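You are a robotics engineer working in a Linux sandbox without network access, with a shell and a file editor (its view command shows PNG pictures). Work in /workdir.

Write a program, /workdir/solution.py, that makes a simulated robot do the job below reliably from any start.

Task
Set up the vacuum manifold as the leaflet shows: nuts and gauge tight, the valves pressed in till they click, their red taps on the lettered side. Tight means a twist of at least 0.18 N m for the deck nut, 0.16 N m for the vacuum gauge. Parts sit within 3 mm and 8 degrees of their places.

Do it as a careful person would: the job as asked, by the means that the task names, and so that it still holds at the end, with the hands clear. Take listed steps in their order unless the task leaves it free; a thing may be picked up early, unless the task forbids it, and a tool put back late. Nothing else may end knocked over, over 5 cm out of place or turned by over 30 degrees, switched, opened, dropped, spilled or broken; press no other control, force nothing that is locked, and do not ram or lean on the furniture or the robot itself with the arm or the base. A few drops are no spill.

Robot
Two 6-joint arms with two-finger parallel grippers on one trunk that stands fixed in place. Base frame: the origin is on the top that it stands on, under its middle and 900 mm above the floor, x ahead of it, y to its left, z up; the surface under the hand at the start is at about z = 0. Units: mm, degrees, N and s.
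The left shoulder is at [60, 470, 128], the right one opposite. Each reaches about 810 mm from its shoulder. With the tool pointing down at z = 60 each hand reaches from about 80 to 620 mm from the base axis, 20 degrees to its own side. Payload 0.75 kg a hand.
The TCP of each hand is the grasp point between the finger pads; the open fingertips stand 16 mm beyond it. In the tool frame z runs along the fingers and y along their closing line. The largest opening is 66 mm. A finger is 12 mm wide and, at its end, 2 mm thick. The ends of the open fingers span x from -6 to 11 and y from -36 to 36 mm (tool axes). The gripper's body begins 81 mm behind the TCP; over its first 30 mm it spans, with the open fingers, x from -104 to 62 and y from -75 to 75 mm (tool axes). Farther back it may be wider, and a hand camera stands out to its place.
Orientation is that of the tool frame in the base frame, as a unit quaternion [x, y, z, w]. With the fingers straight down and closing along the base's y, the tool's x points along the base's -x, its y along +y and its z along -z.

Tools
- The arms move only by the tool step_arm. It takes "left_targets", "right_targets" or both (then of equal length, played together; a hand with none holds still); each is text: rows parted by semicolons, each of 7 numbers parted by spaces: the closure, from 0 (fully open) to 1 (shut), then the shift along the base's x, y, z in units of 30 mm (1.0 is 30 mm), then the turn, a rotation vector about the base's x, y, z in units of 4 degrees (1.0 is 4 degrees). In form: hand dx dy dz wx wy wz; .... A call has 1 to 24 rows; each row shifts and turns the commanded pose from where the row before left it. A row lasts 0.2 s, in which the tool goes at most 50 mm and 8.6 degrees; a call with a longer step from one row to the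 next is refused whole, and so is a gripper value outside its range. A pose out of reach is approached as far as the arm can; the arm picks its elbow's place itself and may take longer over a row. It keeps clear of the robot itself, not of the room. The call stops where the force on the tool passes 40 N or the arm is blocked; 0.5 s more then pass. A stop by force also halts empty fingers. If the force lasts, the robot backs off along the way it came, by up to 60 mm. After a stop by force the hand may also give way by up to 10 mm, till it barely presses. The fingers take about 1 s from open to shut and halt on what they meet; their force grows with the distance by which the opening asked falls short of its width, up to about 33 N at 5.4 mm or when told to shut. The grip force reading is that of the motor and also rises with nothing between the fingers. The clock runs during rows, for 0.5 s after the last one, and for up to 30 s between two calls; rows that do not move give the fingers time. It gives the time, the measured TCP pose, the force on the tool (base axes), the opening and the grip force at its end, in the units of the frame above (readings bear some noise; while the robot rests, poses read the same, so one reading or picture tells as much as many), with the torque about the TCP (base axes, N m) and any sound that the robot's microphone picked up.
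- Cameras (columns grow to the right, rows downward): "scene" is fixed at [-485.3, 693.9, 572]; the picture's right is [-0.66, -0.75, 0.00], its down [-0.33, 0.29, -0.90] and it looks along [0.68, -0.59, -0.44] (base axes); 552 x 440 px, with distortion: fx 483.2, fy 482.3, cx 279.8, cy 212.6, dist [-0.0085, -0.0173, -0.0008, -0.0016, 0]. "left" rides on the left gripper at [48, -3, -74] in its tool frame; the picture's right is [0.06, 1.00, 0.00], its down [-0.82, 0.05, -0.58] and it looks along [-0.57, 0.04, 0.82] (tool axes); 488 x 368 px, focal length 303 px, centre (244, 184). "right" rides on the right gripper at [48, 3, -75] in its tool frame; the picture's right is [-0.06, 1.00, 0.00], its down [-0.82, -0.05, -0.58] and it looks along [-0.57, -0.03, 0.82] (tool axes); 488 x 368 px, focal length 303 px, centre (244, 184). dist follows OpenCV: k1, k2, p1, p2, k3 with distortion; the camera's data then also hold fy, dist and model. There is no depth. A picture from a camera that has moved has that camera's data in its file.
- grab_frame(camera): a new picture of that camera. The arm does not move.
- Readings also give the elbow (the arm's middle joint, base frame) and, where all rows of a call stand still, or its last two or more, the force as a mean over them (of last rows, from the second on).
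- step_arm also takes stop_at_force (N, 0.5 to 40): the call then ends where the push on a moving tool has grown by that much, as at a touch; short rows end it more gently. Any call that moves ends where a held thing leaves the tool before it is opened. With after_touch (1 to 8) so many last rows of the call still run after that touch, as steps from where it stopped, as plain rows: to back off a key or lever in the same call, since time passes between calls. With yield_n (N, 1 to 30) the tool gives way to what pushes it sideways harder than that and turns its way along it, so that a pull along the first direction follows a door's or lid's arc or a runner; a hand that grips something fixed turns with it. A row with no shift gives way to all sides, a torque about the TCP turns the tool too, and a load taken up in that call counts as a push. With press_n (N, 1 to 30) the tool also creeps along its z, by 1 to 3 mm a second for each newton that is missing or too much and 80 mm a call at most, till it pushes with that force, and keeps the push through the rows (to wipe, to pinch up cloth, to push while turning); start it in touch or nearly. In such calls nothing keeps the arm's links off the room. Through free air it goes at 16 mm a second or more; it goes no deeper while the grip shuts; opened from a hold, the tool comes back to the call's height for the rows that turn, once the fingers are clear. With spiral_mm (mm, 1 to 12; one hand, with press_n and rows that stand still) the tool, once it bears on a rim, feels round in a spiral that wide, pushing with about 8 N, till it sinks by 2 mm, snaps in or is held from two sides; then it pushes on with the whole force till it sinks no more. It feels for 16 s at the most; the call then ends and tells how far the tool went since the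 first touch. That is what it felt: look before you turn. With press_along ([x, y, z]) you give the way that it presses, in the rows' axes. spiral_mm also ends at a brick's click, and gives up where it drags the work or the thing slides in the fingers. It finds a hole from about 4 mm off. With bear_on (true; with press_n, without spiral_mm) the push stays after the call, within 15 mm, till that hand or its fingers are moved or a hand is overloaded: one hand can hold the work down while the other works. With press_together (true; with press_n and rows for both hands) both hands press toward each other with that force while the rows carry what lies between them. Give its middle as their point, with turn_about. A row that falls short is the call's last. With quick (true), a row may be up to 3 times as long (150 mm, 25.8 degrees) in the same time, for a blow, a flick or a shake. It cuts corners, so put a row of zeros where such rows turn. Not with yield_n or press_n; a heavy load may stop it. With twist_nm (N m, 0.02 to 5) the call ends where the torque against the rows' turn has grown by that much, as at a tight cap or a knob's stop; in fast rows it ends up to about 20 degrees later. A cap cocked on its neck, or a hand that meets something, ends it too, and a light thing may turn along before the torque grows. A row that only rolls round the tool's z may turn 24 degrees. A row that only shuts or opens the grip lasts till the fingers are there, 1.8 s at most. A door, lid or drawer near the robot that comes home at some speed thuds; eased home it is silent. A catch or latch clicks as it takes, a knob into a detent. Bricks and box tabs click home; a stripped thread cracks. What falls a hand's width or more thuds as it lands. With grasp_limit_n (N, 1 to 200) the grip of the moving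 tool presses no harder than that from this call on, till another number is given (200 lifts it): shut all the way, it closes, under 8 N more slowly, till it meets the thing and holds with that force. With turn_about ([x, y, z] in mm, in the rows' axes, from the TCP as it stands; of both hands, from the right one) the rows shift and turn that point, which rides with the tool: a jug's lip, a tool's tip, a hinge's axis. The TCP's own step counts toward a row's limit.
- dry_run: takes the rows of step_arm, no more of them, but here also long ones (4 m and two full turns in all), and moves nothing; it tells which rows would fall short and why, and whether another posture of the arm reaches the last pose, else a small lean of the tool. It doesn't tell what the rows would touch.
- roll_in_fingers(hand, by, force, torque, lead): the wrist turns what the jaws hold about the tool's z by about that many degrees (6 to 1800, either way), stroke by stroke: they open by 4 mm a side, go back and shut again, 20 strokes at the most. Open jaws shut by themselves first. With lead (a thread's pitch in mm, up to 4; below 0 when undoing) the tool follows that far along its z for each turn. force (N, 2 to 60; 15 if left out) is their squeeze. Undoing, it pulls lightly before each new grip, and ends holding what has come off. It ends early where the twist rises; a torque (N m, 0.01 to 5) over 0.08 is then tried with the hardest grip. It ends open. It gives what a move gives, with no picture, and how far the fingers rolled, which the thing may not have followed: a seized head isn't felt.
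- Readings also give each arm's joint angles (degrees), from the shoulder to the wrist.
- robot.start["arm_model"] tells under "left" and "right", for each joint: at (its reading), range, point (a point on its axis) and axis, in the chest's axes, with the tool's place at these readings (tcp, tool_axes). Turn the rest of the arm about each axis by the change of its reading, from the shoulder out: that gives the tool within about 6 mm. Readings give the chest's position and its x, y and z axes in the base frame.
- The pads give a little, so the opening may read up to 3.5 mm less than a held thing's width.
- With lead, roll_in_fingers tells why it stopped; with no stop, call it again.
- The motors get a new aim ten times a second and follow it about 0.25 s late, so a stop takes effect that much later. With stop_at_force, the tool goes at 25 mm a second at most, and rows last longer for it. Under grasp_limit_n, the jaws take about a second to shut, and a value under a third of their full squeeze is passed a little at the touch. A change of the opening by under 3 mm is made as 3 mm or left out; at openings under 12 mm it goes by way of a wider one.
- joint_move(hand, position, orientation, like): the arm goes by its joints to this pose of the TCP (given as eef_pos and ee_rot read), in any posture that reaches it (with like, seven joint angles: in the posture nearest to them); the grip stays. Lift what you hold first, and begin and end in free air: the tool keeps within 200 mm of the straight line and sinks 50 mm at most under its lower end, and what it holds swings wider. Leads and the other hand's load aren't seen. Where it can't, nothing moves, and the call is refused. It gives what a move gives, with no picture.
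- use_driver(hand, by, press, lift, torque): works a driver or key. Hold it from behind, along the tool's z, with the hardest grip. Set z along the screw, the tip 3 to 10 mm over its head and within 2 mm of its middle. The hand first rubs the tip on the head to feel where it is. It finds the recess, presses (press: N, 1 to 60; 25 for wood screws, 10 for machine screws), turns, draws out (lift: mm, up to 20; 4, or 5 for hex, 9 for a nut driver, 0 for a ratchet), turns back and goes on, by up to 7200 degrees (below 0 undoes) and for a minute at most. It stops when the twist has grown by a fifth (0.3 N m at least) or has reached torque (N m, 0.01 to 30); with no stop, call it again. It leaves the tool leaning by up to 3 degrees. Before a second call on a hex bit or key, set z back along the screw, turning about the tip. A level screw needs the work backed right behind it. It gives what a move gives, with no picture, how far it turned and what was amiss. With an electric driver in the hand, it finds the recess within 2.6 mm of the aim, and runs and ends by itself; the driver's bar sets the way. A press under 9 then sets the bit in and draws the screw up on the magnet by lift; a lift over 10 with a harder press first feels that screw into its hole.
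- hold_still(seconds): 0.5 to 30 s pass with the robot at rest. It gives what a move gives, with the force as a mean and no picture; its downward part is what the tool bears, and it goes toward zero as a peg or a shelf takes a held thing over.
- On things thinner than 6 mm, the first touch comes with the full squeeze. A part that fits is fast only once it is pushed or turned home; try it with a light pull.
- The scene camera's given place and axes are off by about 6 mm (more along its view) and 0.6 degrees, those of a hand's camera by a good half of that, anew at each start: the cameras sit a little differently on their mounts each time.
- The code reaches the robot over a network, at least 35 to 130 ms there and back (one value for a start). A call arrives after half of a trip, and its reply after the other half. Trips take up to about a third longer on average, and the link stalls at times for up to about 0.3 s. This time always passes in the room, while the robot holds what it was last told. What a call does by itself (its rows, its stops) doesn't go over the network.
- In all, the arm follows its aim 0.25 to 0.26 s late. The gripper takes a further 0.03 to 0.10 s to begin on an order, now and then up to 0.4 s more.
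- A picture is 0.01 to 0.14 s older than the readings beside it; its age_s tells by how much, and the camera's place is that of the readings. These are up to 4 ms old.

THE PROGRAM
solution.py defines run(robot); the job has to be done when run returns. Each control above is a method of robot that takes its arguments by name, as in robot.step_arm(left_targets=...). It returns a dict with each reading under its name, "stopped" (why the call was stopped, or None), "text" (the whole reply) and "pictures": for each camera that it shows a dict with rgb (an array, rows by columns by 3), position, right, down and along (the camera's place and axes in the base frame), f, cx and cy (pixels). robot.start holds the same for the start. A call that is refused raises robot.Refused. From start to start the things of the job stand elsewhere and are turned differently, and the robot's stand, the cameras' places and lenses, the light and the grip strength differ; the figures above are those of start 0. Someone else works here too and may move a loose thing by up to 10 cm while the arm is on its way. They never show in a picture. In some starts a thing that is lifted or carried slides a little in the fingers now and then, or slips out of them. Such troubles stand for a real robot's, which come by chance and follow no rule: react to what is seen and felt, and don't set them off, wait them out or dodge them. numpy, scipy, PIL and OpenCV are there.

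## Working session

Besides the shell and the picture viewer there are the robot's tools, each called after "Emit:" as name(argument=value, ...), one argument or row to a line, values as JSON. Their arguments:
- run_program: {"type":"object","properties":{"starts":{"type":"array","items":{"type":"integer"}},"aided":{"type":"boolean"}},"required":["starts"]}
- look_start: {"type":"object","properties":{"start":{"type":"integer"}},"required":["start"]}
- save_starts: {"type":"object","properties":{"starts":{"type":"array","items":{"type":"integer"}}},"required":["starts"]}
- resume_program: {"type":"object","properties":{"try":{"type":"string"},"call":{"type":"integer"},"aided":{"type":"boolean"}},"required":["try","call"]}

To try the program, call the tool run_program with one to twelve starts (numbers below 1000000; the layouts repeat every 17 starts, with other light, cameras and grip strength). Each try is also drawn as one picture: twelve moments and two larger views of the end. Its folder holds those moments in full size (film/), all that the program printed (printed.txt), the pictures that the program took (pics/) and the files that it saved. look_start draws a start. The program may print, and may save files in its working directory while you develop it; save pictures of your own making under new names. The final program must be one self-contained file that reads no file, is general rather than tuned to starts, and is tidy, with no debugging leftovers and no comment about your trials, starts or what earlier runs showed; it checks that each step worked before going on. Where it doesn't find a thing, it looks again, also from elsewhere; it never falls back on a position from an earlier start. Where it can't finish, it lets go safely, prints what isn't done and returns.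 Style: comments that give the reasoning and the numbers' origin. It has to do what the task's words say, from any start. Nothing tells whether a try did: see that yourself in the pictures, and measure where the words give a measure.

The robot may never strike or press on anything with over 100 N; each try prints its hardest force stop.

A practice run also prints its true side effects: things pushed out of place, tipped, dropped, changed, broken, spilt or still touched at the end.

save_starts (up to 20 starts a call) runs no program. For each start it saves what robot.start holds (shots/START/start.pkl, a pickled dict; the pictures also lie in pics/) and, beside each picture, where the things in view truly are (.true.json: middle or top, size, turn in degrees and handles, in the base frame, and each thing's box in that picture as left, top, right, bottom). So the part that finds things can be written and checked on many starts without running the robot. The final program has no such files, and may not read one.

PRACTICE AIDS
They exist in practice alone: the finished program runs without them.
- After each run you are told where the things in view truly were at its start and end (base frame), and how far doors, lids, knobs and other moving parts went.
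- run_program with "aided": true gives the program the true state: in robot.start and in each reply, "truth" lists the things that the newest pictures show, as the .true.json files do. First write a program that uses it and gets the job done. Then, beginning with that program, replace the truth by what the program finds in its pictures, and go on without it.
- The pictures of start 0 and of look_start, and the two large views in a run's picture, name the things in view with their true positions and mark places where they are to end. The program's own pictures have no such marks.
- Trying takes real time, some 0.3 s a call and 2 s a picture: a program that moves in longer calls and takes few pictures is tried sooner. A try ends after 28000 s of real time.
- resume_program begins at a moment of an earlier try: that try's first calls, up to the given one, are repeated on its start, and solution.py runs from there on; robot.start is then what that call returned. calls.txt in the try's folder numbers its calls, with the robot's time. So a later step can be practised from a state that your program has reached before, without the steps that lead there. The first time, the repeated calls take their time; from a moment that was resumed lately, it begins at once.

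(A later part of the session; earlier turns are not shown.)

Emit:
run_program(
  starts=[90,91,92,94,95,96,97,98,99,100,101,102],
)

```text
start 90: the program ran to its end; ended at 1421 s after 945 calls; force stops 0; side effects: none; picture: runs/053_start90/film.png
truly, at the start (base frame, mm): manifold base middle [195.0, 142.0, 42.0], turned -73.0 degrees; waste trough middle [283.0, -97.0, 22.0], turned 20.0 degrees; manifold deck middle [298.0, 389.0, 6.0], turned -1.0 degrees; spin column middle [216.0, 521.0, 26.0], turned -97.0 degrees; column funnel middle [203.0, -223.0, 34.0], turned -90.0 degrees; spin column middle [261.0, 516.0, 26.0], turned -97.0 degrees; column funnel middle [248.0, -223.0, 34.0], turned -90.0 degrees; spin column middle [306.0, 511.0, 26.0], turned -97.0 degrees; column funnel middle [293.0, -224.0, 34.0], turned -90.0 degrees; spin column middle [350.0, 506.0, 26.0], turned -97.0 degrees; column funnel middle [338.0, -224.0, 34.0], turned -90.0 degrees; deck nut middle [141.0, -204.0, 8.0], turned -82.0 degrees; deck nut middle [317.0, -311.0, 8.0], turned -75.0 degrees; vacuum gauge middle [447.0, -262.0, 18.0], turned -121.0 degrees; luer valve middle [208.0, 477.0, 29.0], turned -97.0 degrees; luer valve middle [253.0, 472.0, 29.0], turned -97.0 degrees
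truly, at the end (base frame, mm): manifold base middle [192.0, 143.0, 42.0], turned -73.0 degrees; manifold deck middle [184.0, 172.0, 66.0], turned -74.0 degrees; spin column middle [201.0, 114.0, 111.0], turned -118.0 degrees; column funnel middle [201.0, 114.0, 145.0], turned 16.0 degrees; spin column middle [189.0, 153.0, 111.0], turned -98.0 degrees; column funnel middle [189.0, 152.0, 145.0], turned -147.0 degrees; spin column middle [178.0, 191.0, 111.0], turned -95.0 degrees; column funnel middle [178.0, 191.0, 145.0], turned -135.0 degrees; spin column middle [167.0, 229.0, 111.0], turned -94.0 degrees; column funnel middle [167.0, 228.0, 145.0], turned -73.0 degrees; deck nut middle [154.0, 272.0, 80.0], turned 40.0 degrees; deck nut middle [213.0, 71.0, 80.0], turned -66.0 degrees; vacuum gauge middle [232.0, 7.0, 68.0], turned -55.0 degrees; luer valve middle [198.0, 113.0, 83.0], turned -73.0 degrees; luer valve middle [187.0, 152.0, 83.0], turned -73.0 degrees; luer valve middle [175.0, 190.0, 83.0], turned -74.0 degrees
The manifold is set up.

start 91: the program ran to its end; ended at 1437 s after 970 calls; force stops 0; side effects: none; picture: runs/053_start91/film.png
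truly, at the start (base frame, mm): manifold base middle [190.0, 148.0, 42.0], turned -70.0 degrees; waste trough middle [210.0, -85.0, 22.0], turned -4.0 degrees; manifold deck middle [323.0, 382.0, 6.0], turned 3.0 degrees; spin column middle [190.0, 513.0, 26.0], turned -84.0 degrees; column funnel middle [173.0, -218.0, 34.0], turned -94.0 degrees; spin column middle [235.0, 518.0, 26.0], turned -84.0 degrees; column funnel middle [218.0, -221.0, 34.0], turned -94.0 degrees; spin column middle [280.0, 523.0, 26.0], turned -84.0 degrees; column funnel middle [263.0, -223.0, 34.0], turned -94.0 degrees; spin column middle [325.0, 527.0, 26.0], turned -84.0 degrees; column funnel middle [308.0, -226.0, 34.0], turned -94.0 degrees; deck nut middle [99.0, -221.0, 8.0], turned -76.0 degrees; deck nut middle [360.0, -215.0, 8.0], turned -90.0 degrees; vacuum gauge middle [348.0, -334.0, 18.0], turned -81.0 degrees; luer valve middle [192.0, 468.0, 29.0], turned -84.0 degrees; luer valve middle [237.0, 473.0, 29.0], turned -84.0 degrees
truly, at the end (base frame, mm): manifold base middle [181.0, 144.0, 42.0], turned -74.0 degrees; manifold deck middle [172.0, 173.0, 66.0], turned -75.0 degrees; column funnel middle [188.0, 115.0, 145.0], turned 17.0 degrees; column funnel middle [177.0, 154.0, 145.0], turned -1.0 degrees; column funnel middle [166.0, 193.0, 146.0], turned -135.0 degrees; column funnel middle [155.0, 232.0, 145.0], turned -74.0 degrees; deck nut middle [144.0, 274.0, 80.0], turned -114.0 degrees; vacuum gauge middle [219.0, 7.0, 68.0], turned 0.0 degrees; wide parts block middle [260.0, 498.0, 9.0], turned -84.0 degrees; narrow parts block middle [243.0, -222.0, 9.0], turned -94.0 degrees; tip box lid middle [560.0, -299.0, 56.0], turned to -0.0 degrees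 (shut 0.0, open 110.0); tip box middle [560.0, -300.0, 20.0], turned -180.0 degrees; tip box lid middle [641.0, 500.0, 118.0], turned to -0.0 degrees (shut 0.0, open 110.0); tip box middle [640.0, 500.0, 82.0], turned 95.0 degrees; leaflet middle [514.0, 80.0, 133.0], turned -95.0 degrees; tip box lid middle [641.0, 500.0, 56.0], turned to -0.0 degrees (shut 0.0, open 110.0)
truly, parts that move: tip box lid turns from 0 (shut) to 110 (open) degrees: -0 at the start, -0 to -0 on the way, -0 at the end; tip box lid turns from 0 (shut) to 110 (open) degrees: -0 at the start, -0 to -0 on the way, -0 at the end; tip box lid turns from 0 (shut) to 110 (open) degrees: -0 at the start, -0 to -0 on the way, -0 at the end
column 1: the left arm did not get there: out of reach
The manifold is set up.

start 92: the program ran to its end; ended at 1544 s after 1043 calls; force stops 0; side effects: none; picture: runs/053_start92/film.png
truly, at the start (base frame, mm): manifold base middle [233.0, 101.0, 42.0], turned -91.0 degrees; waste trough middle [275.0, -135.0, 22.0], turned 2.0 degrees; manifold deck middle [245.0, 345.0, 6.0], turned 0.0 degrees; spin column middle [219.0, 507.0, 26.0], turned -89.0 degrees; column funnel middle [206.0, -202.0, 34.0], turned -96.0 degrees; spin column middle [264.0, 508.0, 26.0], turned -89.0 degrees; column funnel middle [250.0, -206.0, 34.0], turned -96.0 degrees; spin column middle [309.0, 509.0, 26.0], turned -89.0 degrees; column funnel middle [295.0, -211.0, 34.0], turned -96.0 degrees; spin column middle [354.0, 510.0, 26.0], turned -89.0 degrees; column funnel middle [340.0, -215.0, 34.0], turned -96.0 degrees; deck nut middle [69.0, -249.0, 8.0], turned -120.0 degrees; deck nut middle [145.0, -230.0, 8.0], turned -102.0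 degrees; vacuum gauge middle [434.0, -240.0, 18.0], turned -112.0 degrees; luer valve middle [216.0, 462.0, 29.0], turned -89.0 degrees; luer valve middle [261.0, 463.0, 29.0], turned -89.0 degrees
truly, at the end (base frame, mm): manifold base middle [224.0, 104.0, 42.0], turned -91.0 degrees; manifold deck middle [224.0, 135.0, 66.0], turned -91.0 degrees; spin column middle [223.0, 75.0, 111.0], turned -135.0 degrees; column funnel middle [223.0, 75.0, 145.0], turned -17.0 degrees; spin column middle [223.0, 115.0, 111.0], turned -111.0 degrees; column funnel middle [223.0, 116.0, 145.0], turned -105.0 degrees; spin column middle [224.0, 155.0, 111.0], turned -90.0 degrees; column funnel middle [224.0, 155.0, 145.0], turned -151.0 degrees; spin column middle [224.0, 195.0, 112.0], turned -90.0 degrees; column funnel middle [224.0, 195.0, 146.0], turned -75.0 degrees; deck nut middle [226.0, 239.0, 80.0], turned 159.0 degrees; deck nut middle [224.0, 29.0, 80.0], turned -36.0 degrees; vacuum gauge middle [223.0, -38.0, 68.0], turned -50.0 degrees; luer valve middle [220.0, 75.0, 82.0], turned -91.0 degrees; luer valve middle [221.0, 115.0, 82.0], turned -92.0 degrees; luer valve middle [221.0, 155.0, 82.0], turned -90.0 degrees
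The manifold is set up.

start 94: the program ran to its end; ended at 1496 s after 978 calls; force stops 0; side effects: none; picture: runs/053_start94/film.png
truly, at the start (base frame, mm): manifold base middle [209.0, 132.0, 42.0], turned -65.0 degrees; waste trough middle [271.0, -112.0, 22.0], turned -21.0 degrees; manifold deck middle [288.0, 385.0, 6.0], turned 2.0 degrees; spin column middle [204.0, 523.0, 26.0], turned -97.0 degrees; column funnel middle [214.0, -220.0, 34.0], turned -89.0 degrees; spin column middle [249.0, 518.0, 26.0], turned -97.0 degrees; column funnel middle [259.0, -220.0, 34.0], turned -89.0 degrees; spin column middle [293.0, 512.0, 26.0], turned -97.0 degrees; column funnel middle [304.0, -219.0, 34.0], turned -89.0 degrees; spin column middle [338.0, 507.0, 26.0], turned -97.0 degrees; column funnel middle [349.0, -218.0, 34.0], turned -89.0 degrees; deck nut middle [133.0, -284.0, 8.0], turned -101.0 degrees; deck nut middle [147.0, -205.0, 8.0], turned -101.0 degrees; vacuum gauge middle [332.0, -294.0, 18.0], turned -103.0 degrees; luer valve middle [196.0, 479.0, 29.0], turned -97.0 degrees; luer valve middle [240.0, 473.0, 29.0], turned -97.0 degrees
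truly, at the end (base frame, mm): manifold base middle [203.0, 132.0, 42.0], turned -66.0 degrees; manifold deck middle [190.0, 159.0, 66.0], turned -66.0 degrees; column funnel middle [214.0, 104.0, 145.0], turned 7.0 degrees; column funnel middle [198.0, 141.0, 145.0], turned -136.0 degrees; column funnel middle [182.0, 177.0, 145.0], turned -127.0 degrees; spin column middle [166.0, 214.0, 112.0], turned -94.0 degrees; column funnel middle [166.0, 214.0, 146.0], turned -80.0 degrees; deck nut middle [149.0, 256.0, 80.0], turned -45.0 degrees; deck nut middle [233.0, 63.0, 80.0], turned -43.0 degrees; vacuum gauge middle [260.0, 2.0, 68.0], turned -15.0 degrees; luer valve middle [212.0, 103.0, 82.0], turned -65.0 degrees; luer valve middle [195.0, 140.0, 83.0], turned -67.0 degrees; luer valve middle [179.0, 176.0, 82.0], turned -67.0 degrees; luer valve middle [163.0, 213.0, 83.0], turned -65.0 degrees; wide parts block middle [268.0, 492.0, 9.0], turned -97.0 degrees; narrow parts block middle [282.0, -219.0, 9.0], turned -89.0 degrees
The manifold is set up.

start 95: the program ran to its end; ended at 1404 s after 923 calls; force stops 0; side effects: none; picture: runs/053_start95/film.png
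truly, at the start (base frame, mm): manifold base middle [239.0, 86.0, 42.0], turned -84.0 degrees; waste trough middle [205.0, -139.0, 22.0], turned 3.0 degrees; manifold deck middle [166.0, 341.0, 6.0], turned 11.0 degrees; spin column middle [252.0, 526.0, 26.0], turned -98.0 degrees; column funnel middle [203.0, -225.0, 34.0], turned -84.0 degrees; spin column middle [296.0, 520.0, 26.0], turned -98.0 degrees; column funnel middle [248.0, -220.0, 34.0], turned -84.0 degrees; spin column middle [341.0, 514.0, 26.0], turned -98.0 degrees; column funnel middle [293.0, -215.0, 34.0], turned -84.0 degrees; spin column middle [385.0, 508.0, 26.0], turned -98.0 degrees; column funnel middle [338.0, -211.0, 34.0], turned -84.0 degrees; deck nut middle [92.0, -292.0, 8.0], turned -108.0 degrees; deck nut middle [384.0, -296.0, 8.0], turned -102.0 degrees; vacuum gauge middle [433.0, -204.0, 18.0], turned -89.0 degrees; luer valve middle [243.0, 482.0, 29.0], turned -98.0 degrees; luer valve middle [287.0, 476.0, 29.0], turned -98.0 degrees
truly, at the end (base frame, mm): manifold base middle [231.0, 88.0, 42.0], turned -84.0 degrees; manifold deck middle [228.0, 119.0, 66.0], turned 96.0 degrees; spin column middle [233.0, 59.0, 111.0], turned -108.0 degrees; column funnel middle [233.0, 59.0, 145.0], turned -23.0 degrees; spin column middle [229.0, 99.0, 111.0], turned -108.0 degrees; column funnel middle [229.0, 99.0, 145.0], turned -152.0 degrees; spin column middle [225.0, 139.0, 111.0], turned -105.0 degrees; column funnel middle [225.0, 139.0, 145.0], turned -146.0 degrees; spin column middle [221.0, 178.0, 112.0], turned -104.0 degrees; column funnel middle [221.0, 178.0, 146.0], turned -70.0 degrees; deck nut middle [239.0, 14.0, 80.0], turned -47.0 degrees; deck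 nut middle [218.0, 223.0, 80.0], turned 16.0 degrees; vacuum gauge middle [245.0, -53.0, 68.0], turned -75.0 degrees; luer valve middle [230.0, 58.0, 82.0], turned -81.0 degrees; luer valve middle [227.0, 98.0, 82.0], turned -83.0 degrees; luer valve middle [223.0, 138.0, 82.0], turned -85.0 degrees
The manifold is set up.

start 96: the program ran to its end; ended at 1478 s after 1020 calls; force stops 0; side effects: none; picture: runs/053_start96/film.png
truly, at the start (base frame, mm): manifold base middle [271.0, 78.0, 42.0], turned -86.0 degrees; waste trough middle [247.0, -141.0, 22.0], turned 5.0 degrees; manifold deck middle [339.0, 370.0, 6.0], turned 8.0 degrees; spin column middle [280.0, 530.0, 26.0], turned -98.0 degrees; column funnel middle [190.0, -223.0, 34.0], turned -85.0 degrees; spin column middle [324.0, 524.0, 26.0], turned -98.0 degrees; column funnel middle [235.0, -219.0, 34.0], turned -85.0 degrees; spin column middle [369.0, 518.0, 26.0], turned -98.0 degrees; column funnel middle [279.0, -215.0, 34.0], turned -85.0 degrees; spin column middle [413.0, 511.0, 26.0], turned -98.0 degrees; column funnel middle [324.0, -212.0, 34.0], turned -85.0 degrees; deck nut middle [125.0, -200.0, 8.0], turned -75.0 degrees; deck nut middle [381.0, -267.0, 8.0], turned -73.0 degrees; vacuum gauge middle [449.0, -201.0, 18.0], turned -82.0 degrees; luer valve middle [270.0, 486.0, 29.0], turned -98.0 degrees; luer valve middle [315.0, 480.0, 29.0], turned -98.0 degrees
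truly, at the end (base frame, mm): manifold base middle [256.0, 89.0, 42.0], turned -85.0 degrees; manifold deck middle [252.0, 119.0, 66.0], turned -84.0 degrees; spin column middle [258.0, 59.0, 111.0], turned -105.0 degrees; column funnel middle [258.0, 59.0, 145.0], turned -124.0 degrees; spin column middle [254.0, 99.0, 111.0], turned -109.0 degrees; column funnel middle [254.0, 99.0, 145.0], turned -116.0 degrees; spin column middle [249.0, 139.0, 111.0], turned -108.0 degrees; column funnel middle [249.0, 139.0, 145.0], turned -147.0 degrees; column funnel middle [245.0, 177.0, 145.0], turned -145.0 degrees; deck nut middle [263.0, 15.0, 80.0], turned 4.0 degrees; vacuum gauge middle [269.0, -52.0, 68.0], turned -14.0 degrees; luer valve middle [255.0, 59.0, 83.0], turned -83.0 degrees; luer valve middle [251.0, 99.0, 82.0], turned -86.0 degrees; wide parts block middle [343.0, 500.0, 9.0], turned -98.0 degrees; narrow parts block middle [257.0, -215.0, 9.0], turned -86.0 degrees; tip box lid middle [560.0, -299.0, 56.0], turned to -0.0 degrees (shut 0.0, open 110.0)
truly, parts that move: tip box lid turns from 0 (shut) to 110 (open) degrees: -0 at the start, -0 to -0 on the way, -0 at the end
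The manifold is set up.

start 97: the program ran to its end; ended at 1516 s after 1048 calls; force stops 0; side effects: none; picture: runs/053_start97/film.png
truly, at the start (base frame, mm): manifold base middle [210.0, 95.0, 42.0], turned -69.0 degrees; waste trough middle [234.0, -147.0, 22.0], turned -1.0 degrees; manifold deck middle [275.0, 365.0, 6.0], turned 6.0 degrees; spin column middle [224.0, 506.0, 26.0], turned -86.0 degrees; column funnel middle [237.0, -219.0, 34.0], turned -88.0 degrees; spin column middle [269.0, 509.0, 26.0], turned -86.0 degrees; column funnel middle [282.0, -218.0, 34.0], turned -88.0 degrees; spin column middle [314.0, 511.0, 26.0], turned -86.0 degrees; column funnel middle [327.0, -216.0, 34.0], turned -88.0 degrees; spin column middle [359.0, 514.0, 26.0], turned -86.0 degrees; column funnel middle [372.0, -215.0, 34.0], turned -88.0 degrees; deck nut middle [107.0, -228.0, 8.0], turned -107.0 degrees; deck nut middle [123.0, -301.0, 8.0], turned -60.0 degrees; vacuum gauge middle [334.0, -291.0, 18.0], turned -62.0 degrees; luer valve middle [224.0, 460.0, 29.0], turned -86.0 degrees; luer valve middle [269.0, 463.0, 29.0], turned -86.0 degrees
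truly, at the end (base frame, mm): manifold base middle [201.0, 100.0, 42.0], turned -71.0 degrees; manifold deck middle [191.0, 129.0, 66.0], turned -71.0 degrees; spin column middle [210.0, 73.0, 111.0], turned -88.0 degrees; column funnel middle [210.0, 73.0, 145.0], turned -9.0 degrees; spin column middle [197.0, 111.0, 111.0], turned -72.0 degrees; column funnel middle [197.0, 111.0, 145.0], turned -133.0 degrees; spin column middle [184.0, 148.0, 111.0], turned -72.0 degrees; column funnel middle [183.0, 148.0, 145.0], turned -132.0 degrees; spin column middle [171.0, 186.0, 111.0], turned -70.0 degrees; column funnel middle [171.0, 187.0, 145.0], turned -86.0 degrees; deck nut middle [156.0, 228.0, 80.0], turned -93.0 degrees; deck nut middle [225.0, 29.0, 80.0], turned 59.0 degrees; vacuum gauge middle [247.0, -34.0, 68.0], turned 1.0 degrees; luer valve middle [208.0, 72.0, 82.0], turned -71.0 degrees; luer valve middle [194.0, 110.0, 82.0], turned -71.0 degrees; luer valve middle [181.0, 147.0, 82.0], turned -70.0 degrees
The manifold is set up.

start 98: the program ran to its end; ended at 1466 s after 960 calls; force stops 1, the hardest at 42 N; side effects: none; picture: runs/053_start98/film.png
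truly, at the start (base frame, mm): manifold base middle [217.0, 135.0, 42.0], turned -80.0 degrees; waste trough middle [272.0, -118.0, 22.0], turned -9.0 degrees; manifold deck middle [311.0, 407.0, 6.0], turned 1.0 degrees; spin column middle [218.0, 532.0, 26.0], turned -93.0 degrees; column funnel middle [112.0, -225.0, 34.0], turned -87.0 degrees; spin column middle [263.0, 529.0, 26.0], turned -93.0 degrees; column funnel middle [157.0, -223.0, 34.0], turned -87.0 degrees; spin column middle [308.0, 527.0, 26.0], turned -93.0 degrees; column funnel middle [202.0, -220.0, 34.0], turned -87.0 degrees; spin column middle [353.0, 525.0, 26.0], turned -93.0 degrees; column funnel middle [247.0, -218.0, 34.0], turned -87.0 degrees; deck nut middle [134.0, -327.0, 8.0], turned -59.0 degrees; vacuum gauge middle [423.0, -244.0, 18.0], turned -95.0 degrees; luer valve middle [212.0, 487.0, 29.0], turned -93.0 degrees; luer valve middle [257.0, 485.0, 29.0], turned -93.0 degrees; luer valve middle [302.0, 482.0, 29.0], turned -93.0 degrees
truly, at the end (base frame, mm): manifold base middle [207.0, 137.0, 42.0], turned -82.0 degrees; manifold deck middle [202.0, 168.0, 66.0], turned -83.0 degrees; column funnel middle [210.0, 109.0, 145.0], turned -11.0 degrees; spin column middle [205.0, 148.0, 111.0], turned -103.0 degrees; column funnel middle [205.0, 148.0, 145.0], turned -8.0 degrees; spin column middle [200.0, 188.0, 111.0], turned -102.0 degrees; column funnel middle [200.0, 188.0, 145.0], turned -143.0 degrees; spin column middle [194.0, 228.0, 111.0], turned -107.0 degrees; column funnel middle [193.0, 228.0, 145.0], turned -73.0 degrees; deck nut middle [188.0, 271.0, 80.0], turned -25.0 degrees; vacuum gauge middle [226.0, -3.0, 68.0], turned -21.0 degrees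; luer valve middle [207.0, 108.0, 82.0], turned -81.0 degrees; luer valve middle [202.0, 148.0, 82.0], turned -84.0 degrees; luer valve middle [197.0, 187.0, 82.0], turned -84.0 degrees; luer valve middle [191.0, 227.0, 83.0], turned -82.0 degrees; wide parts block middle [285.0, 506.0, 9.0], turned -93.0 degrees
The manifold is set up.

start 99: the program ran to its end; ended at 1657 s after 1116 calls; force stops 0; side effects: none; picture: runs/053_start99/film.png
truly, at the start (base frame, mm): manifold base middle [258.0, 91.0, 42.0], turned -94.0 degrees; waste trough middle [279.0, -130.0, 22.0], turned 1.0 degrees; manifold deck middle [250.0, 330.0, 6.0], turned -7.0 degrees; spin column middle [278.0, 514.0, 26.0], turned -85.0 degrees; column funnel middle [265.0, -205.0, 34.0], turned -87.0 degrees; spin column middle [323.0, 518.0, 26.0], turned -85.0 degrees; column funnel middle [310.0, -203.0, 34.0], turned -87.0 degrees; spin column middle [368.0, 522.0, 26.0], turned -85.0 degrees; column funnel middle [355.0, -201.0, 34.0], turned -87.0 degrees; spin column middle [413.0, 527.0, 26.0], turned -85.0 degrees; column funnel middle [400.0, -199.0, 34.0], turned -87.0 degrees; deck nut middle [183.0, -307.0, 8.0], turned -89.0 degrees; deck nut middle [326.0, -324.0, 8.0], turned -53.0 degrees; vacuum gauge middle [390.0, -312.0, 18.0], turned -95.0 degrees; luer valve middle [279.0, 469.0, 29.0], turned -85.0 degrees; luer valve middle [324.0, 473.0, 29.0], turned -85.0 degrees
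truly, at the end (base frame, mm): manifold base middle [247.0, 95.0, 42.0], turned -92.0 degrees; manifold deck middle [249.0, 124.0, 66.0], turned -92.0 degrees; spin column middle [246.0, 64.0, 112.0], turned -114.0 degrees; column funnel middle [245.0, 65.0, 146.0], turned -107.0 degrees; spin column middle [248.0, 105.0, 111.0], turned -90.0 degrees; column funnel middle [247.0, 105.0, 145.0], turned -130.0 degrees; spin column middle [249.0, 144.0, 111.0], turned -95.0 degrees; column funnel middle [249.0, 144.0, 145.0], turned -152.0 degrees; spin column middle [250.0, 184.0, 111.0], turned -91.0 degrees; column funnel middle [249.0, 184.0, 145.0], turned -92.0 degrees; deck nut middle [245.0, 20.0, 80.0], turned -56.0 degrees; deck nut middle [252.0, 230.0, 80.0], turned 70.0 degrees; vacuum gauge middle [243.0, -47.0, 68.0], turned -30.0 degrees; luer valve middle [244.0, 64.0, 83.0], turned -92.0 degrees; luer valve middle [245.0, 104.0, 83.0], turned -91.0 degrees; luer valve middle [246.0, 144.0, 83.0], turned -92.0 degrees
tidying up: the funnel rack slipped out of the fingers
The manifold is set up.

start 100: the program ran to its end; ended at 1582 s after 1068 calls; force stops 0; side effects: none; picture: runs/053_start100/film.png
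truly, at the start (base frame, mm): manifold base middle [195.0, 123.0, 42.0], turned -72.0 degrees; waste trough middle [196.0, -127.0, 22.0], turned -2.0 degrees; manifold deck middle [356.0, 372.0, 6.0], turned 3.0 degrees; spin column middle [238.0, 513.0, 26.0], turned -94.0 degrees; column funnel middle [212.0, -196.0, 34.0], turned -102.0 degrees; spin column middle [283.0, 511.0, 26.0], turned -94.0 degrees; column funnel middle [256.0, -206.0, 34.0], turned -102.0 degrees; spin column middle [328.0, 508.0, 26.0], turned -94.0 degrees; column funnel middle [300.0, -215.0, 34.0], turned -102.0 degrees; spin column middle [373.0, 505.0, 26.0], turned -94.0 degrees; column funnel middle [344.0, -224.0, 34.0], turned -102.0 degrees; deck nut middle [125.0, -186.0, 8.0], turned -71.0 degrees; deck nut middle [143.0, -292.0, 8.0], turned -62.0 degrees; vacuum gauge middle [318.0, -309.0, 18.0], turned -104.0 degrees; luer valve middle [232.0, 469.0, 29.0], turned -94.0 degrees; luer valve middle [277.0, 466.0, 29.0], turned -94.0 degrees
truly, at the end (base frame, mm): manifold base middle [193.0, 123.0, 42.0], turned -73.0 degrees; manifold deck middle [183.0, 152.0, 66.0], turned -73.0 degrees; spin column middle [200.0, 94.0, 111.0], turned -94.0 degrees; column funnel middle [200.0, 94.0, 145.0], turned -31.0 degrees; spin column middle [189.0, 133.0, 111.0], turned -93.0 degrees; column funnel middle [189.0, 133.0, 145.0], turned -143.0 degrees; spin column middle [178.0, 170.0, 111.0], turned -93.0 degrees; column funnel middle [178.0, 170.0, 145.0], turned 179.0 degrees; spin column middle [166.0, 209.0, 111.0], turned -75.0 degrees; column funnel middle [166.0, 209.0, 145.0], turned -70.0 degrees; deck nut middle [154.0, 252.0, 80.0], turned -112.0 degrees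; deck nut middle [214.0, 51.0, 80.0], turned -82.0 degrees; vacuum gauge middle [234.0, -13.0, 68.0], turned -69.0 degrees; luer valve middle [198.0, 93.0, 82.0], turned -73.0 degrees; luer valve middle [186.0, 132.0, 83.0], turned -74.0 degrees; luer valve middle [175.0, 170.0, 83.0], turned -74.0 degrees
waste trough: the waste trough does not sit right
funnel 1: the funnel rack slipped out of the fingers
funnel 1: the funnel rack slipped out of the fingers
The manifold is set up.

start 101: the program ran to its end; ended at 1551 s after 993 calls; force stops 0; side effects: none; picture: runs/053_start101/film.png
truly, at the start (base frame, mm): manifold base middle [219.0, 127.0, 42.0], turned -97.0 degrees; waste trough middle [212.0, -111.0, 22.0], turned -9.0 degrees; manifold deck middle [308.0, 375.0, 6.0], turned -9.0 degrees; spin column middle [310.0, 525.0, 26.0], turned -93.0 degrees; column funnel middle [309.0, -225.0, 34.0], turned -81.0 degrees; spin column middle [355.0, 522.0, 26.0], turned -93.0 degrees; column funnel middle [353.0, -218.0, 34.0], turned -81.0 degrees; spin column middle [400.0, 520.0, 26.0], turned -93.0 degrees; column funnel middle [398.0, -211.0, 34.0], turned -81.0 degrees; spin column middle [445.0, 517.0, 26.0], turned -93.0 degrees; column funnel middle [442.0, -203.0, 34.0], turned -81.0 degrees; deck nut middle [87.0, -162.0, 8.0], turned -71.0 degrees; deck nut middle [136.0, -255.0, 8.0], turned -125.0 degrees; vacuum gauge middle [343.0, -339.0, 18.0], turned -110.0 degrees; luer valve middle [304.0, 480.0, 29.0], turned -93.0 degrees; luer valve middle [349.0, 477.0, 29.0], turned -93.0 degrees
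truly, at the end (base frame, mm): manifold base middle [205.0, 135.0, 42.0], turned -96.0 degrees; manifold deck middle [207.0, 166.0, 66.0], turned -96.0 degrees; spin column middle [201.0, 106.0, 111.0], turned -118.0 degrees; column funnel middle [201.0, 106.0, 145.0], turned -129.0 degrees; spin column middle [205.0, 146.0, 111.0], turned -116.0 degrees; column funnel middle [205.0, 146.0, 145.0], turned -160.0 degrees; spin column middle [209.0, 186.0, 111.0], turned -117.0 degrees; column funnel middle [209.0, 186.0, 145.0], turned -157.0 degrees; spin column middle [212.0, 225.0, 111.0], turned -95.0 degrees; column funnel middle [212.0, 225.0, 145.0], turned -110.0 degrees; deck nut middle [218.0, 270.0, 80.0], turned 124.0 degrees; deck nut middle [197.0, 61.0, 80.0], turned -90.0 degrees; vacuum gauge middle [191.0, -6.0, 68.0], turned -52.0 degrees; luer valve middle [198.0, 106.0, 83.0], turned -95.0 degrees; luer valve middle [202.0, 146.0, 83.0], turned -99.0 degrees; luer valve middle [206.0, 186.0, 82.0], turned -96.0 degrees
deck: the left arm cannot reach [363. 386.  49.]
The manifold is set up.

start 102: the program ran to its end; ended at 1421 s after 936 calls; force stops 0; side effects: none; picture: runs/053_start102/film.png
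truly, at the start (base frame, mm): manifold base middle [272.0, 159.0, 42.0], turned -104.0 degrees; waste trough middle [259.0, -90.0, 22.0], turned 28.0 degrees; manifold deck middle [290.0, 379.0, 6.0], turned -1.0 degrees; spin column middle [211.0, 528.0, 26.0], turned -97.0 degrees; column funnel middle [152.0, -205.0, 34.0], turned -92.0 degrees; spin column middle [255.0, 522.0, 26.0], turned -97.0 degrees; column funnel middle [197.0, -206.0, 34.0], turned -92.0 degrees; spin column middle [300.0, 517.0, 26.0], turned -97.0 degrees; column funnel middle [242.0, -207.0, 34.0], turned -92.0 degrees; spin column middle [345.0, 512.0, 26.0], turned -97.0 degrees; column funnel middle [287.0, -209.0, 34.0], turned -92.0 degrees; deck nut middle [96.0, -242.0, 8.0], turned -82.0 degrees; deck nut middle [226.0, -322.0, 8.0], turned -101.0 degrees; vacuum gauge middle [342.0, -308.0, 18.0], turned -58.0 degrees; luer valve middle [202.0, 483.0, 29.0], turned -97.0 degrees; luer valve middle [247.0, 478.0, 29.0], turned -97.0 degrees
truly, at the end (base frame, mm): manifold base middle [260.0, 161.0, 42.0], turned -101.0 degrees; manifold deck middle [266.0, 191.0, 66.0], turned -101.0 degrees; spin column middle [255.0, 132.0, 111.0], turned -146.0 degrees; column funnel middle [255.0, 132.0, 145.0], turned -27.0 degrees; column funnel middle [262.0, 172.0, 145.0], turned -173.0 degrees; column funnel middle [269.0, 210.0, 145.0], turned -161.0 degrees; column funnel middle [276.0, 250.0, 145.0], turned -116.0 degrees; deck nut middle [285.0, 293.0, 80.0], turned -105.0 degrees; deck nut middle [246.0, 87.0, 80.0], turned -74.0 degrees; vacuum gauge middle [233.0, 21.0, 68.0], turned -24.0 degrees; luer valve middle [252.0, 133.0, 82.0], turned -101.0 degrees; luer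 valve middle [259.0, 172.0, 83.0], turned -102.0 degrees; luer valve middle [267.0, 211.0, 83.0], turned -102.0 degrees; luer valve middle [274.0, 250.0, 82.0], turned -101.0 degrees; wide parts block middle [273.0, 498.0, 9.0], turned -97.0 degrees; narrow parts block middle [221.0, -204.0, 9.0], turned -92.0 degrees
The manifold is set up.
```

```bash
cd /workdir; cmp solution.py dev/solution53.py && echo "solution.py is the tested file"; ls runs/053_start90 runs/053_start90/film; python - <<'E'
from PIL import Image
print(Image.open('runs/053_start90/film.png').size)
import glob
for f in sorted(glob.glob('runs/053_start90/film/*'))[-4:]:
    if f.endswith('png'): print(f,Image.open(f).size)
E
tail -5 runs/053_start90/calls.txt | cut -c1-200; for s in 90 91 92 94 95 96 97 98 99 100 101 102; do echo "$s: $(tr '\n' '|' < runs/053_start$s/printed.txt)"; done
```

```text
solution.py is the tested file
runs/053_start90:
calls.txt
film
film.png
pics
printed.txt
solution.py

runs/053_start90/film:
00_0s.png
01_53s.png
02_112s.png
03_159s.png
04_226s.png
05_322s.png
06_498s.png
07_684s.png
08_843s.png
09_985s.png
10_1217s.png
11_1421s.png
(1280, 1000)
runs/053_start90/film/08_843s.png (640, 400)
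runs/053_start90/film/09_985s.png (640, 400)
runs/053_start90/film/10_1217s.png (640, 400)
runs/053_start90/film/11_1421s.png (640, 400)
941 1410.0 s step_arm
942 1411.8 s step_arm
943 1411.9 s grab_frame
944 1417.5 s step_arm
945 1420.5 s step_arm
90: The manifold is set up.|
91: column 1: the left arm did not get there: out of reach|The manifold is set up.|
92: The manifold is set up.|
94: The manifold is set up.|
95: The manifold is set up.|
96: The manifold is set up.|
97: The manifold is set up.|
98: The manifold is set up.|
99: tidying up: the funnel rack slipped out of the fingers|The manifold is set up.|
100: waste trough: the waste trough does not sit right|funnel 1: the funnel rack slipped out of the fingers|funnel 1: the funnel rack slipped out of the fingers|The manifold is set up.|
101: deck: the left arm cannot reach [363. 386.  49.]|The manifold is set up.|
102: The manifold is set up.|
```

View /workdir/runs/053_start100/film.png

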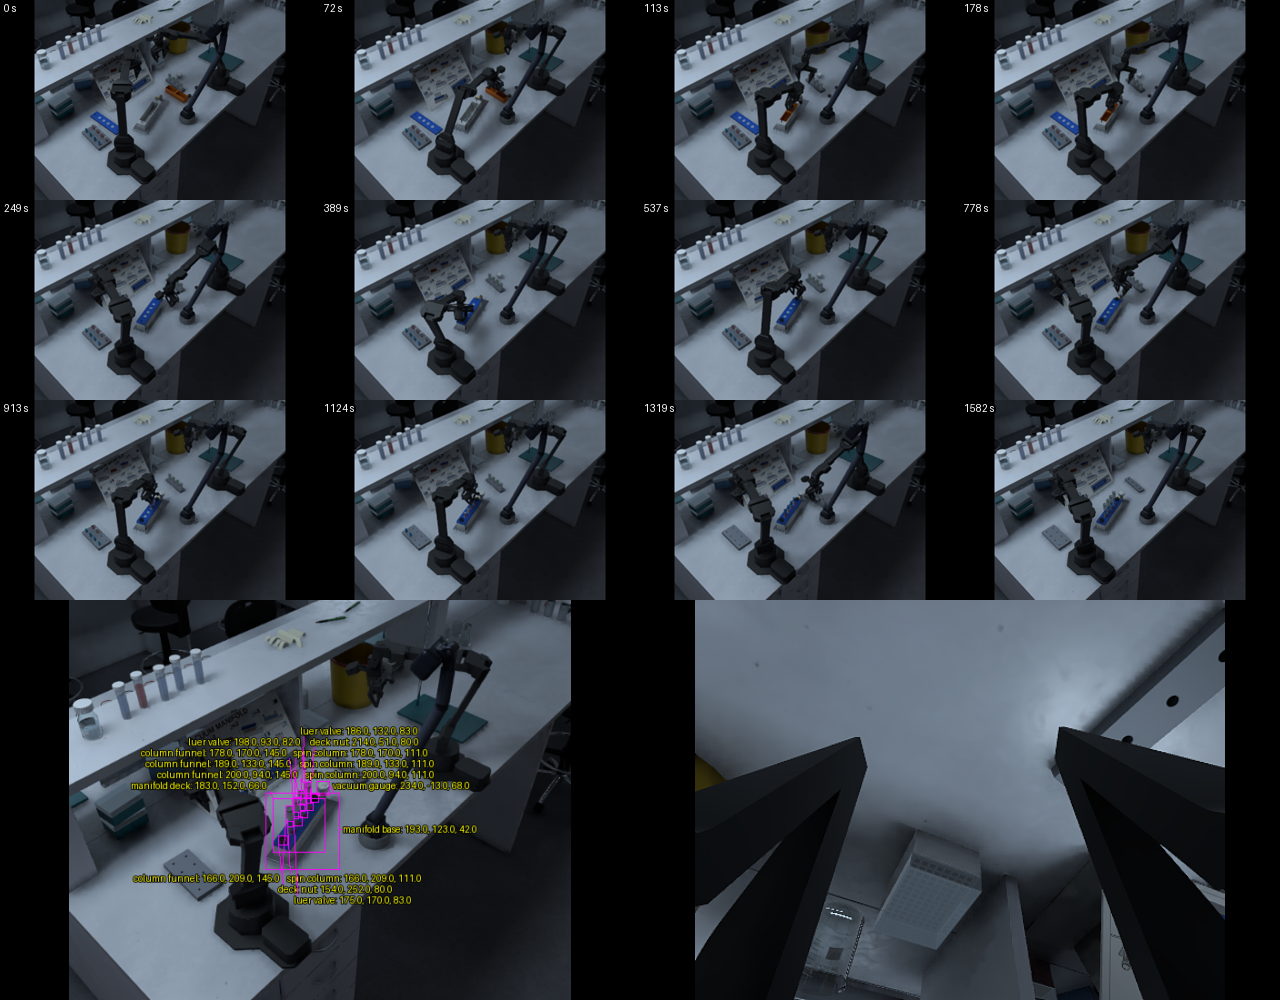

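```bash
cd /workdir; cat > dev/check53.py <<'E'
import numpy as np, glob, cv2
# true end states as reported for run 053: base (x,y,yaw), deck (x,y,z,yaw), nuts, gauge, valves (x,y,z,yaw), funnels
R={90:((192,143,-73),(184,172,66,-74),[(154,272,80),(213,71,80)],(232,7,68),[(198,113,83,-73),(187,152,83,-73),(175,190,83,-74)],[(201,114,145),(189,152,145),(178,191,145),(167,228,145)]),
91:((181,144,-74),(172,173,66,-75),[(144,274,80)],(219,7,68),[],[(188,115,145),(177,154,145),(166,193,146),(155,232,145)]),
92:((224,104,-91),(224,135,66,-91),[(226,239,80),(224,29,80)],(223,-38,68),[(220,75,82,-91),(221,115,82,-92),(221,155,82,-90)],[(223,75,145),(223,116,145),(224,155,145),(224,195,146)]),
94:((203,132,-66),(190,159,66,-66),[(149,256,80),(233,63,80)],(260,2,68),[(212,103,82,-65),(195,140,83,-67),(179,176,82,-67),(163,213,83,-65)],[(214,104,145),(198,141,145),(182,177,145),(166,214,146)]),
95:((231,88,-84),(228,119,66,96),[(239,14,80),(218,223,80)],(245,-53,68),[(230,58,82,-81),(227,98,82,-83),(223,138,82,-85)],[(233,59,145),(229,99,145),(225,139,145),(221,178,146)]),
96:((256,89,-85),(252,119,66,-84),[(263,15,80)],(269,-52,68),[(255,59,83,-83),(251,99,82,-86)],[(258,59,145),(254,99,145),(249,139,145),(245,177,145)]),
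97:((201,100,-71),(191,129,66,-71),[(156,228,80),(225,29,80)],(247,-34,68),[(208,72,82,-71),(194,110,82,-71),(181,147,82,-70)],[(210,73,145),(197,111,145),(183,148,145),(171,187,145)]),
98:((207,137,-82),(202,168,66,-83),[(188,271,80)],(226,-3,68),[(207,108,82,-81),(202,148,82,-84),(197,187,82,-84),(191,227,83,-82)],[(210,109,145),(205,148,145),(200,188,145),(193,228,145)]),
99:((247,95,-92),(249,124,66,-92),[(245,20,80),(252,230,80)],(243,-47,68),[(244,64,83,-92),(245,104,83,-91),(246,144,83,-92)],[(245,65,146),(247,105,145),(249,144,145),(249,184,145)]),
100:((193,123,-73),(183,152,66,-73),[(154,252,80),(214,51,80)],(234,-13,68),[(198,93,82,-73),(186,132,83,-74),(175,170,83,-74)],[(200,94,145),(189,133,145),(178,170,145),(166,209,145)]),
101:((205,135,-96),(207,166,66,-96),[(218,270,80),(197,61,80)],(191,-6,68),[(198,106,83,-95),(202,146,83,-99),(206,186,82,-96)],[(201,106,145),(205,146,145),(209,186,145),(212,225,145)]),
102:((260,161,-101),(266,191,66,-101),[(285,293,80),(246,87,80)],(233,21,68),[(252,133,82,-101),(259,172,83,-102),(267,211,83,-102),(274,250,82,-101)],[(255,132,145),(262,172,145),(269,210,145),(276,250,145)])}
for s,(b,d,n,g,v,f) in R.items():
    def worst(yaw):
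        c,si=np.cos(np.radians(yaw)),np.sin(np.radians(yaw))
        loc=lambda p:np.array([c*(p[0]-b[0])+si*(p[1]-b[1]),-si*(p[0]-b[0])+c*(p[1]-b[1]),p[2]])
        e=lambda ps,xs,y,z:max([min(np.linalg.norm(loc(p)-(x,y,z)) for x in xs) for p in ps]+[0])
        P=[-90,-50,-10,30]
        return [e([d],[-30],0,66),e(n,[-135,75],0,80),e([g],[142.6],0,68),e(v,P,-2.9,82.5),e(f,P,0,145)]
    w=min((worst(b[2]+k) for k in np.linspace(-.5,.5,11)),key=max)   # the reported turn is rounded to a degree
    print(s,'deck %.1f nuts %.1f gauge %.1f valves %.1f funnels %.1f mm'%tuple(w),'| taps off by',max([abs(p[3]-b[2]) for p in v]+[0]),'deg | listed nuts',len(n),'valves',len(v))
ims=[]
for s in R:
    im=cv2.imread(sorted(glob.glob(f'runs/053_start{s}/film/11_*'))[0])[110:330,130:470]
    im=np.clip(im*(150/np.median(im)),0,255).astype(np.uint8);im=cv2.resize(im,None,fx=1.4,fy=1.4,interpolation=cv2.INTER_CUBIC)
    cv2.putText(im,str(s),(5,25),0,.8,(0,0,255),2);ims.append(im)
cv2.imwrite('dev/ends53.png',np.vstack([np.hstack(ims[i:i+3]) for i in range(0,12,3)]))
E
python dev/check53.py; ls runs/053_start91/pics | wc -l; ls runs/053_start91/pics | tail -12
```

```text
90 deck 0.6 nuts 0.6 gauge 0.9 valves 0.8 funnels 1.4 mm | taps off by 1 deg | listed nuts 2 valves 3
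91 deck 0.7 nuts 0.8 gauge 1.8 valves 0.0 funnels 1.8 mm | taps off by 0 deg | listed nuts 1 valves 0
92 deck 1.0 nuts 0.8 gauge 0.6 valves 1.4 funnels 2.3 mm | taps off by 1 deg | listed nuts 2 valves 3
94 deck 0.9 nuts 1.1 gauge 1.0 valves 1.4 funnels 1.3 mm | taps off by 1 deg | listed nuts 2 valves 4
95 deck 1.2 nuts 1.3 gauge 1.2 valves 1.4 funnels 1.5 mm | taps off by 3 deg | listed nuts 2 valves 3
96 deck 1.1 nuts 0.7 gauge 1.2 valves 1.3 funnels 2.9 mm | taps off by 2 deg | listed nuts 1 valves 2
97 deck 0.7 nuts 1.1 gauge 0.9 valves 1.9 funnels 2.0 mm | taps off by 1 deg | listed nuts 2 valves 3
98 deck 1.5 nuts 0.8 gauge 2.1 valves 1.9 funnels 2.2 mm | taps off by 2 deg | listed nuts 1 valves 4
99 deck 1.4 nuts 0.8 gauge 0.7 valves 1.5 funnels 1.5 mm | taps off by 1 deg | listed nuts 2 valves 3
100 deck 1.5 nuts 0.8 gauge 0.9 valves 1.5 funnels 1.5 mm | taps off by 1 deg | listed nuts 2 valves 3
101 deck 1.4 nuts 1.0 gauge 1.0 valves 1.5 funnels 1.7 mm | taps off by 3 deg | listed nuts 2 valves 3
102 deck 0.7 nuts 0.8 gauge 1.0 valves 1.1 funnels 1.2 mm | taps off by 1 deg | listed nuts 2 valves 4
394
969_left.json
969_left.png
979_left.json
979_left.png
981_left.json
981_left.png
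982_left.json
982_left.png
984_left.json
984_left.png
997_left.json
997_left.png
```

View /workdir/dev/ends53.png

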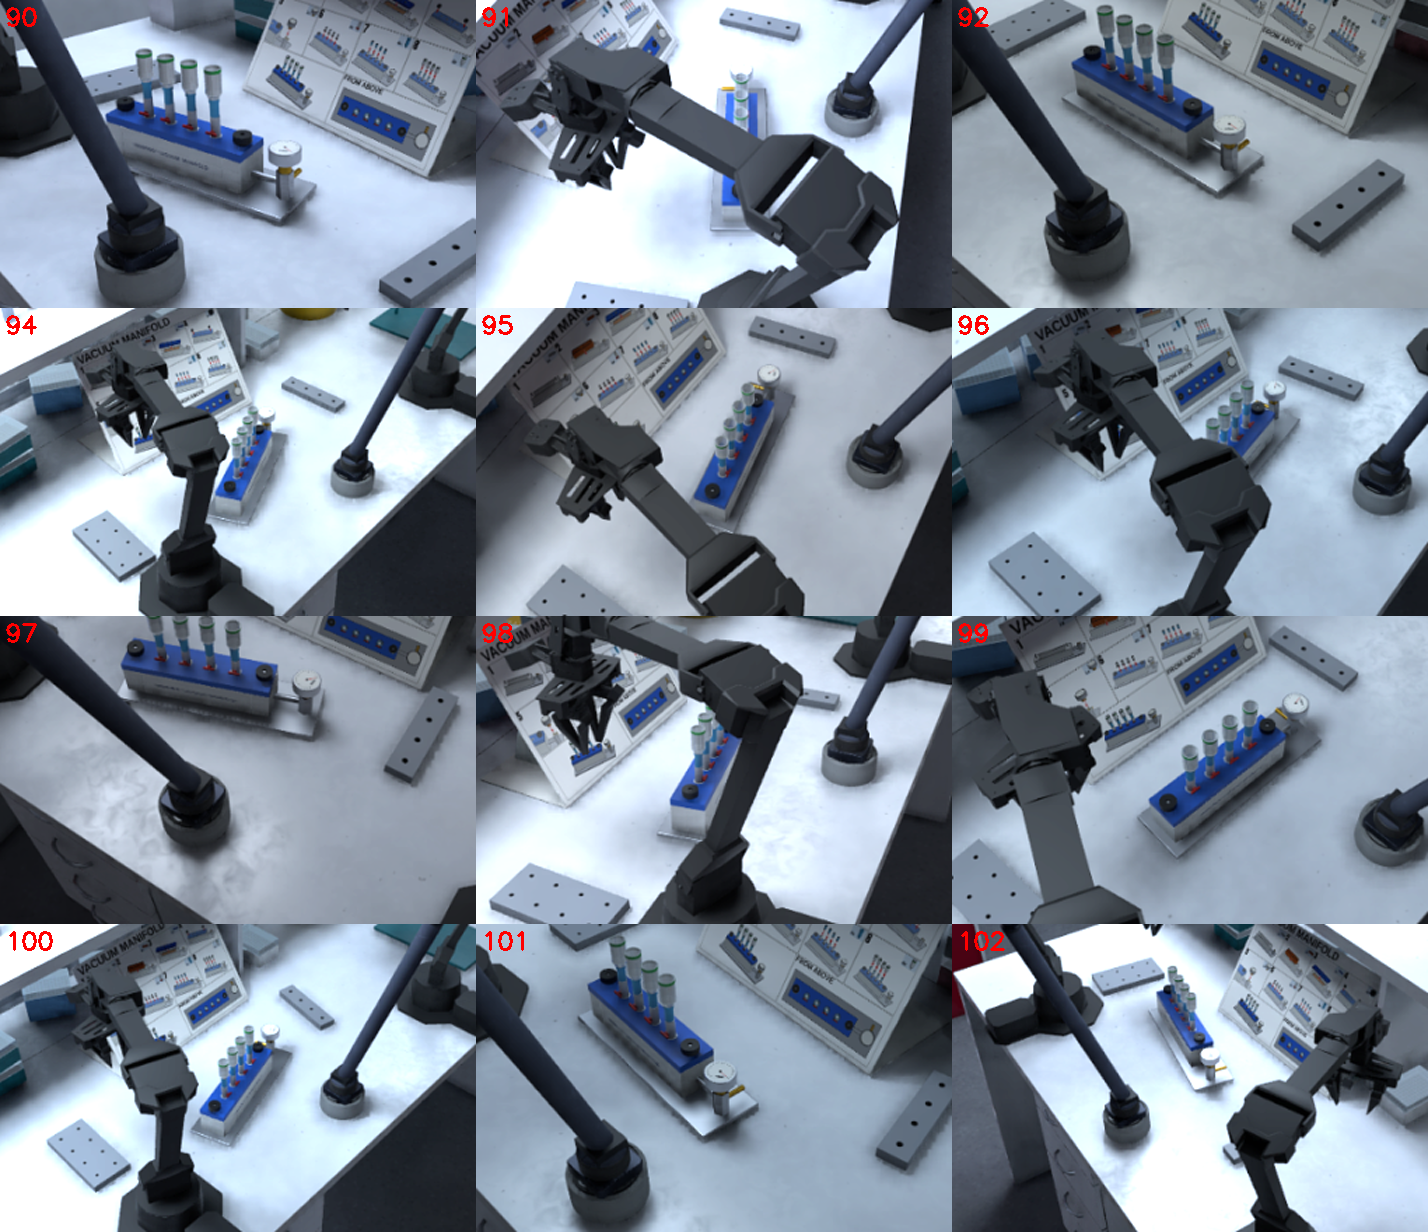

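```bash
cd /workdir; python - <<'E'
import glob,cv2,numpy as np,os
rows=[]
for s in (91,96,98):
    fs=sorted(glob.glob(f'runs/053_start{s}/pics/*_left.png'),key=lambda f:int(os.path.basename(f).split('_')[0]))
    # the last left-hand pictures that show much of the blue deck
    good=[]
    for f in fs:
        im=cv2.imread(f).astype(int)
        if ((im[...,0]-im[...,2])>45).mean()>.03: good.append(f)
    pick=[good[-22],good[-4],good[-1]]
    ims=[]
    for f in pick:
        im=cv2.imread(f);im=np.clip(im*min(2.2,140/np.percentile(im,70)),0,255).astype(np.uint8)[::-1,::-1].copy()
        cv2.putText(im,f'{s} {os.path.basename(f)}',(5,20),0,.6,(0,0,255),2);ims.append(cv2.resize(im,(488,368)))
    rows.append(np.hstack(ims))
cv2.imwrite('dev/hands53.png',np.vstack(rows))
E
```

```text
(no output)
```

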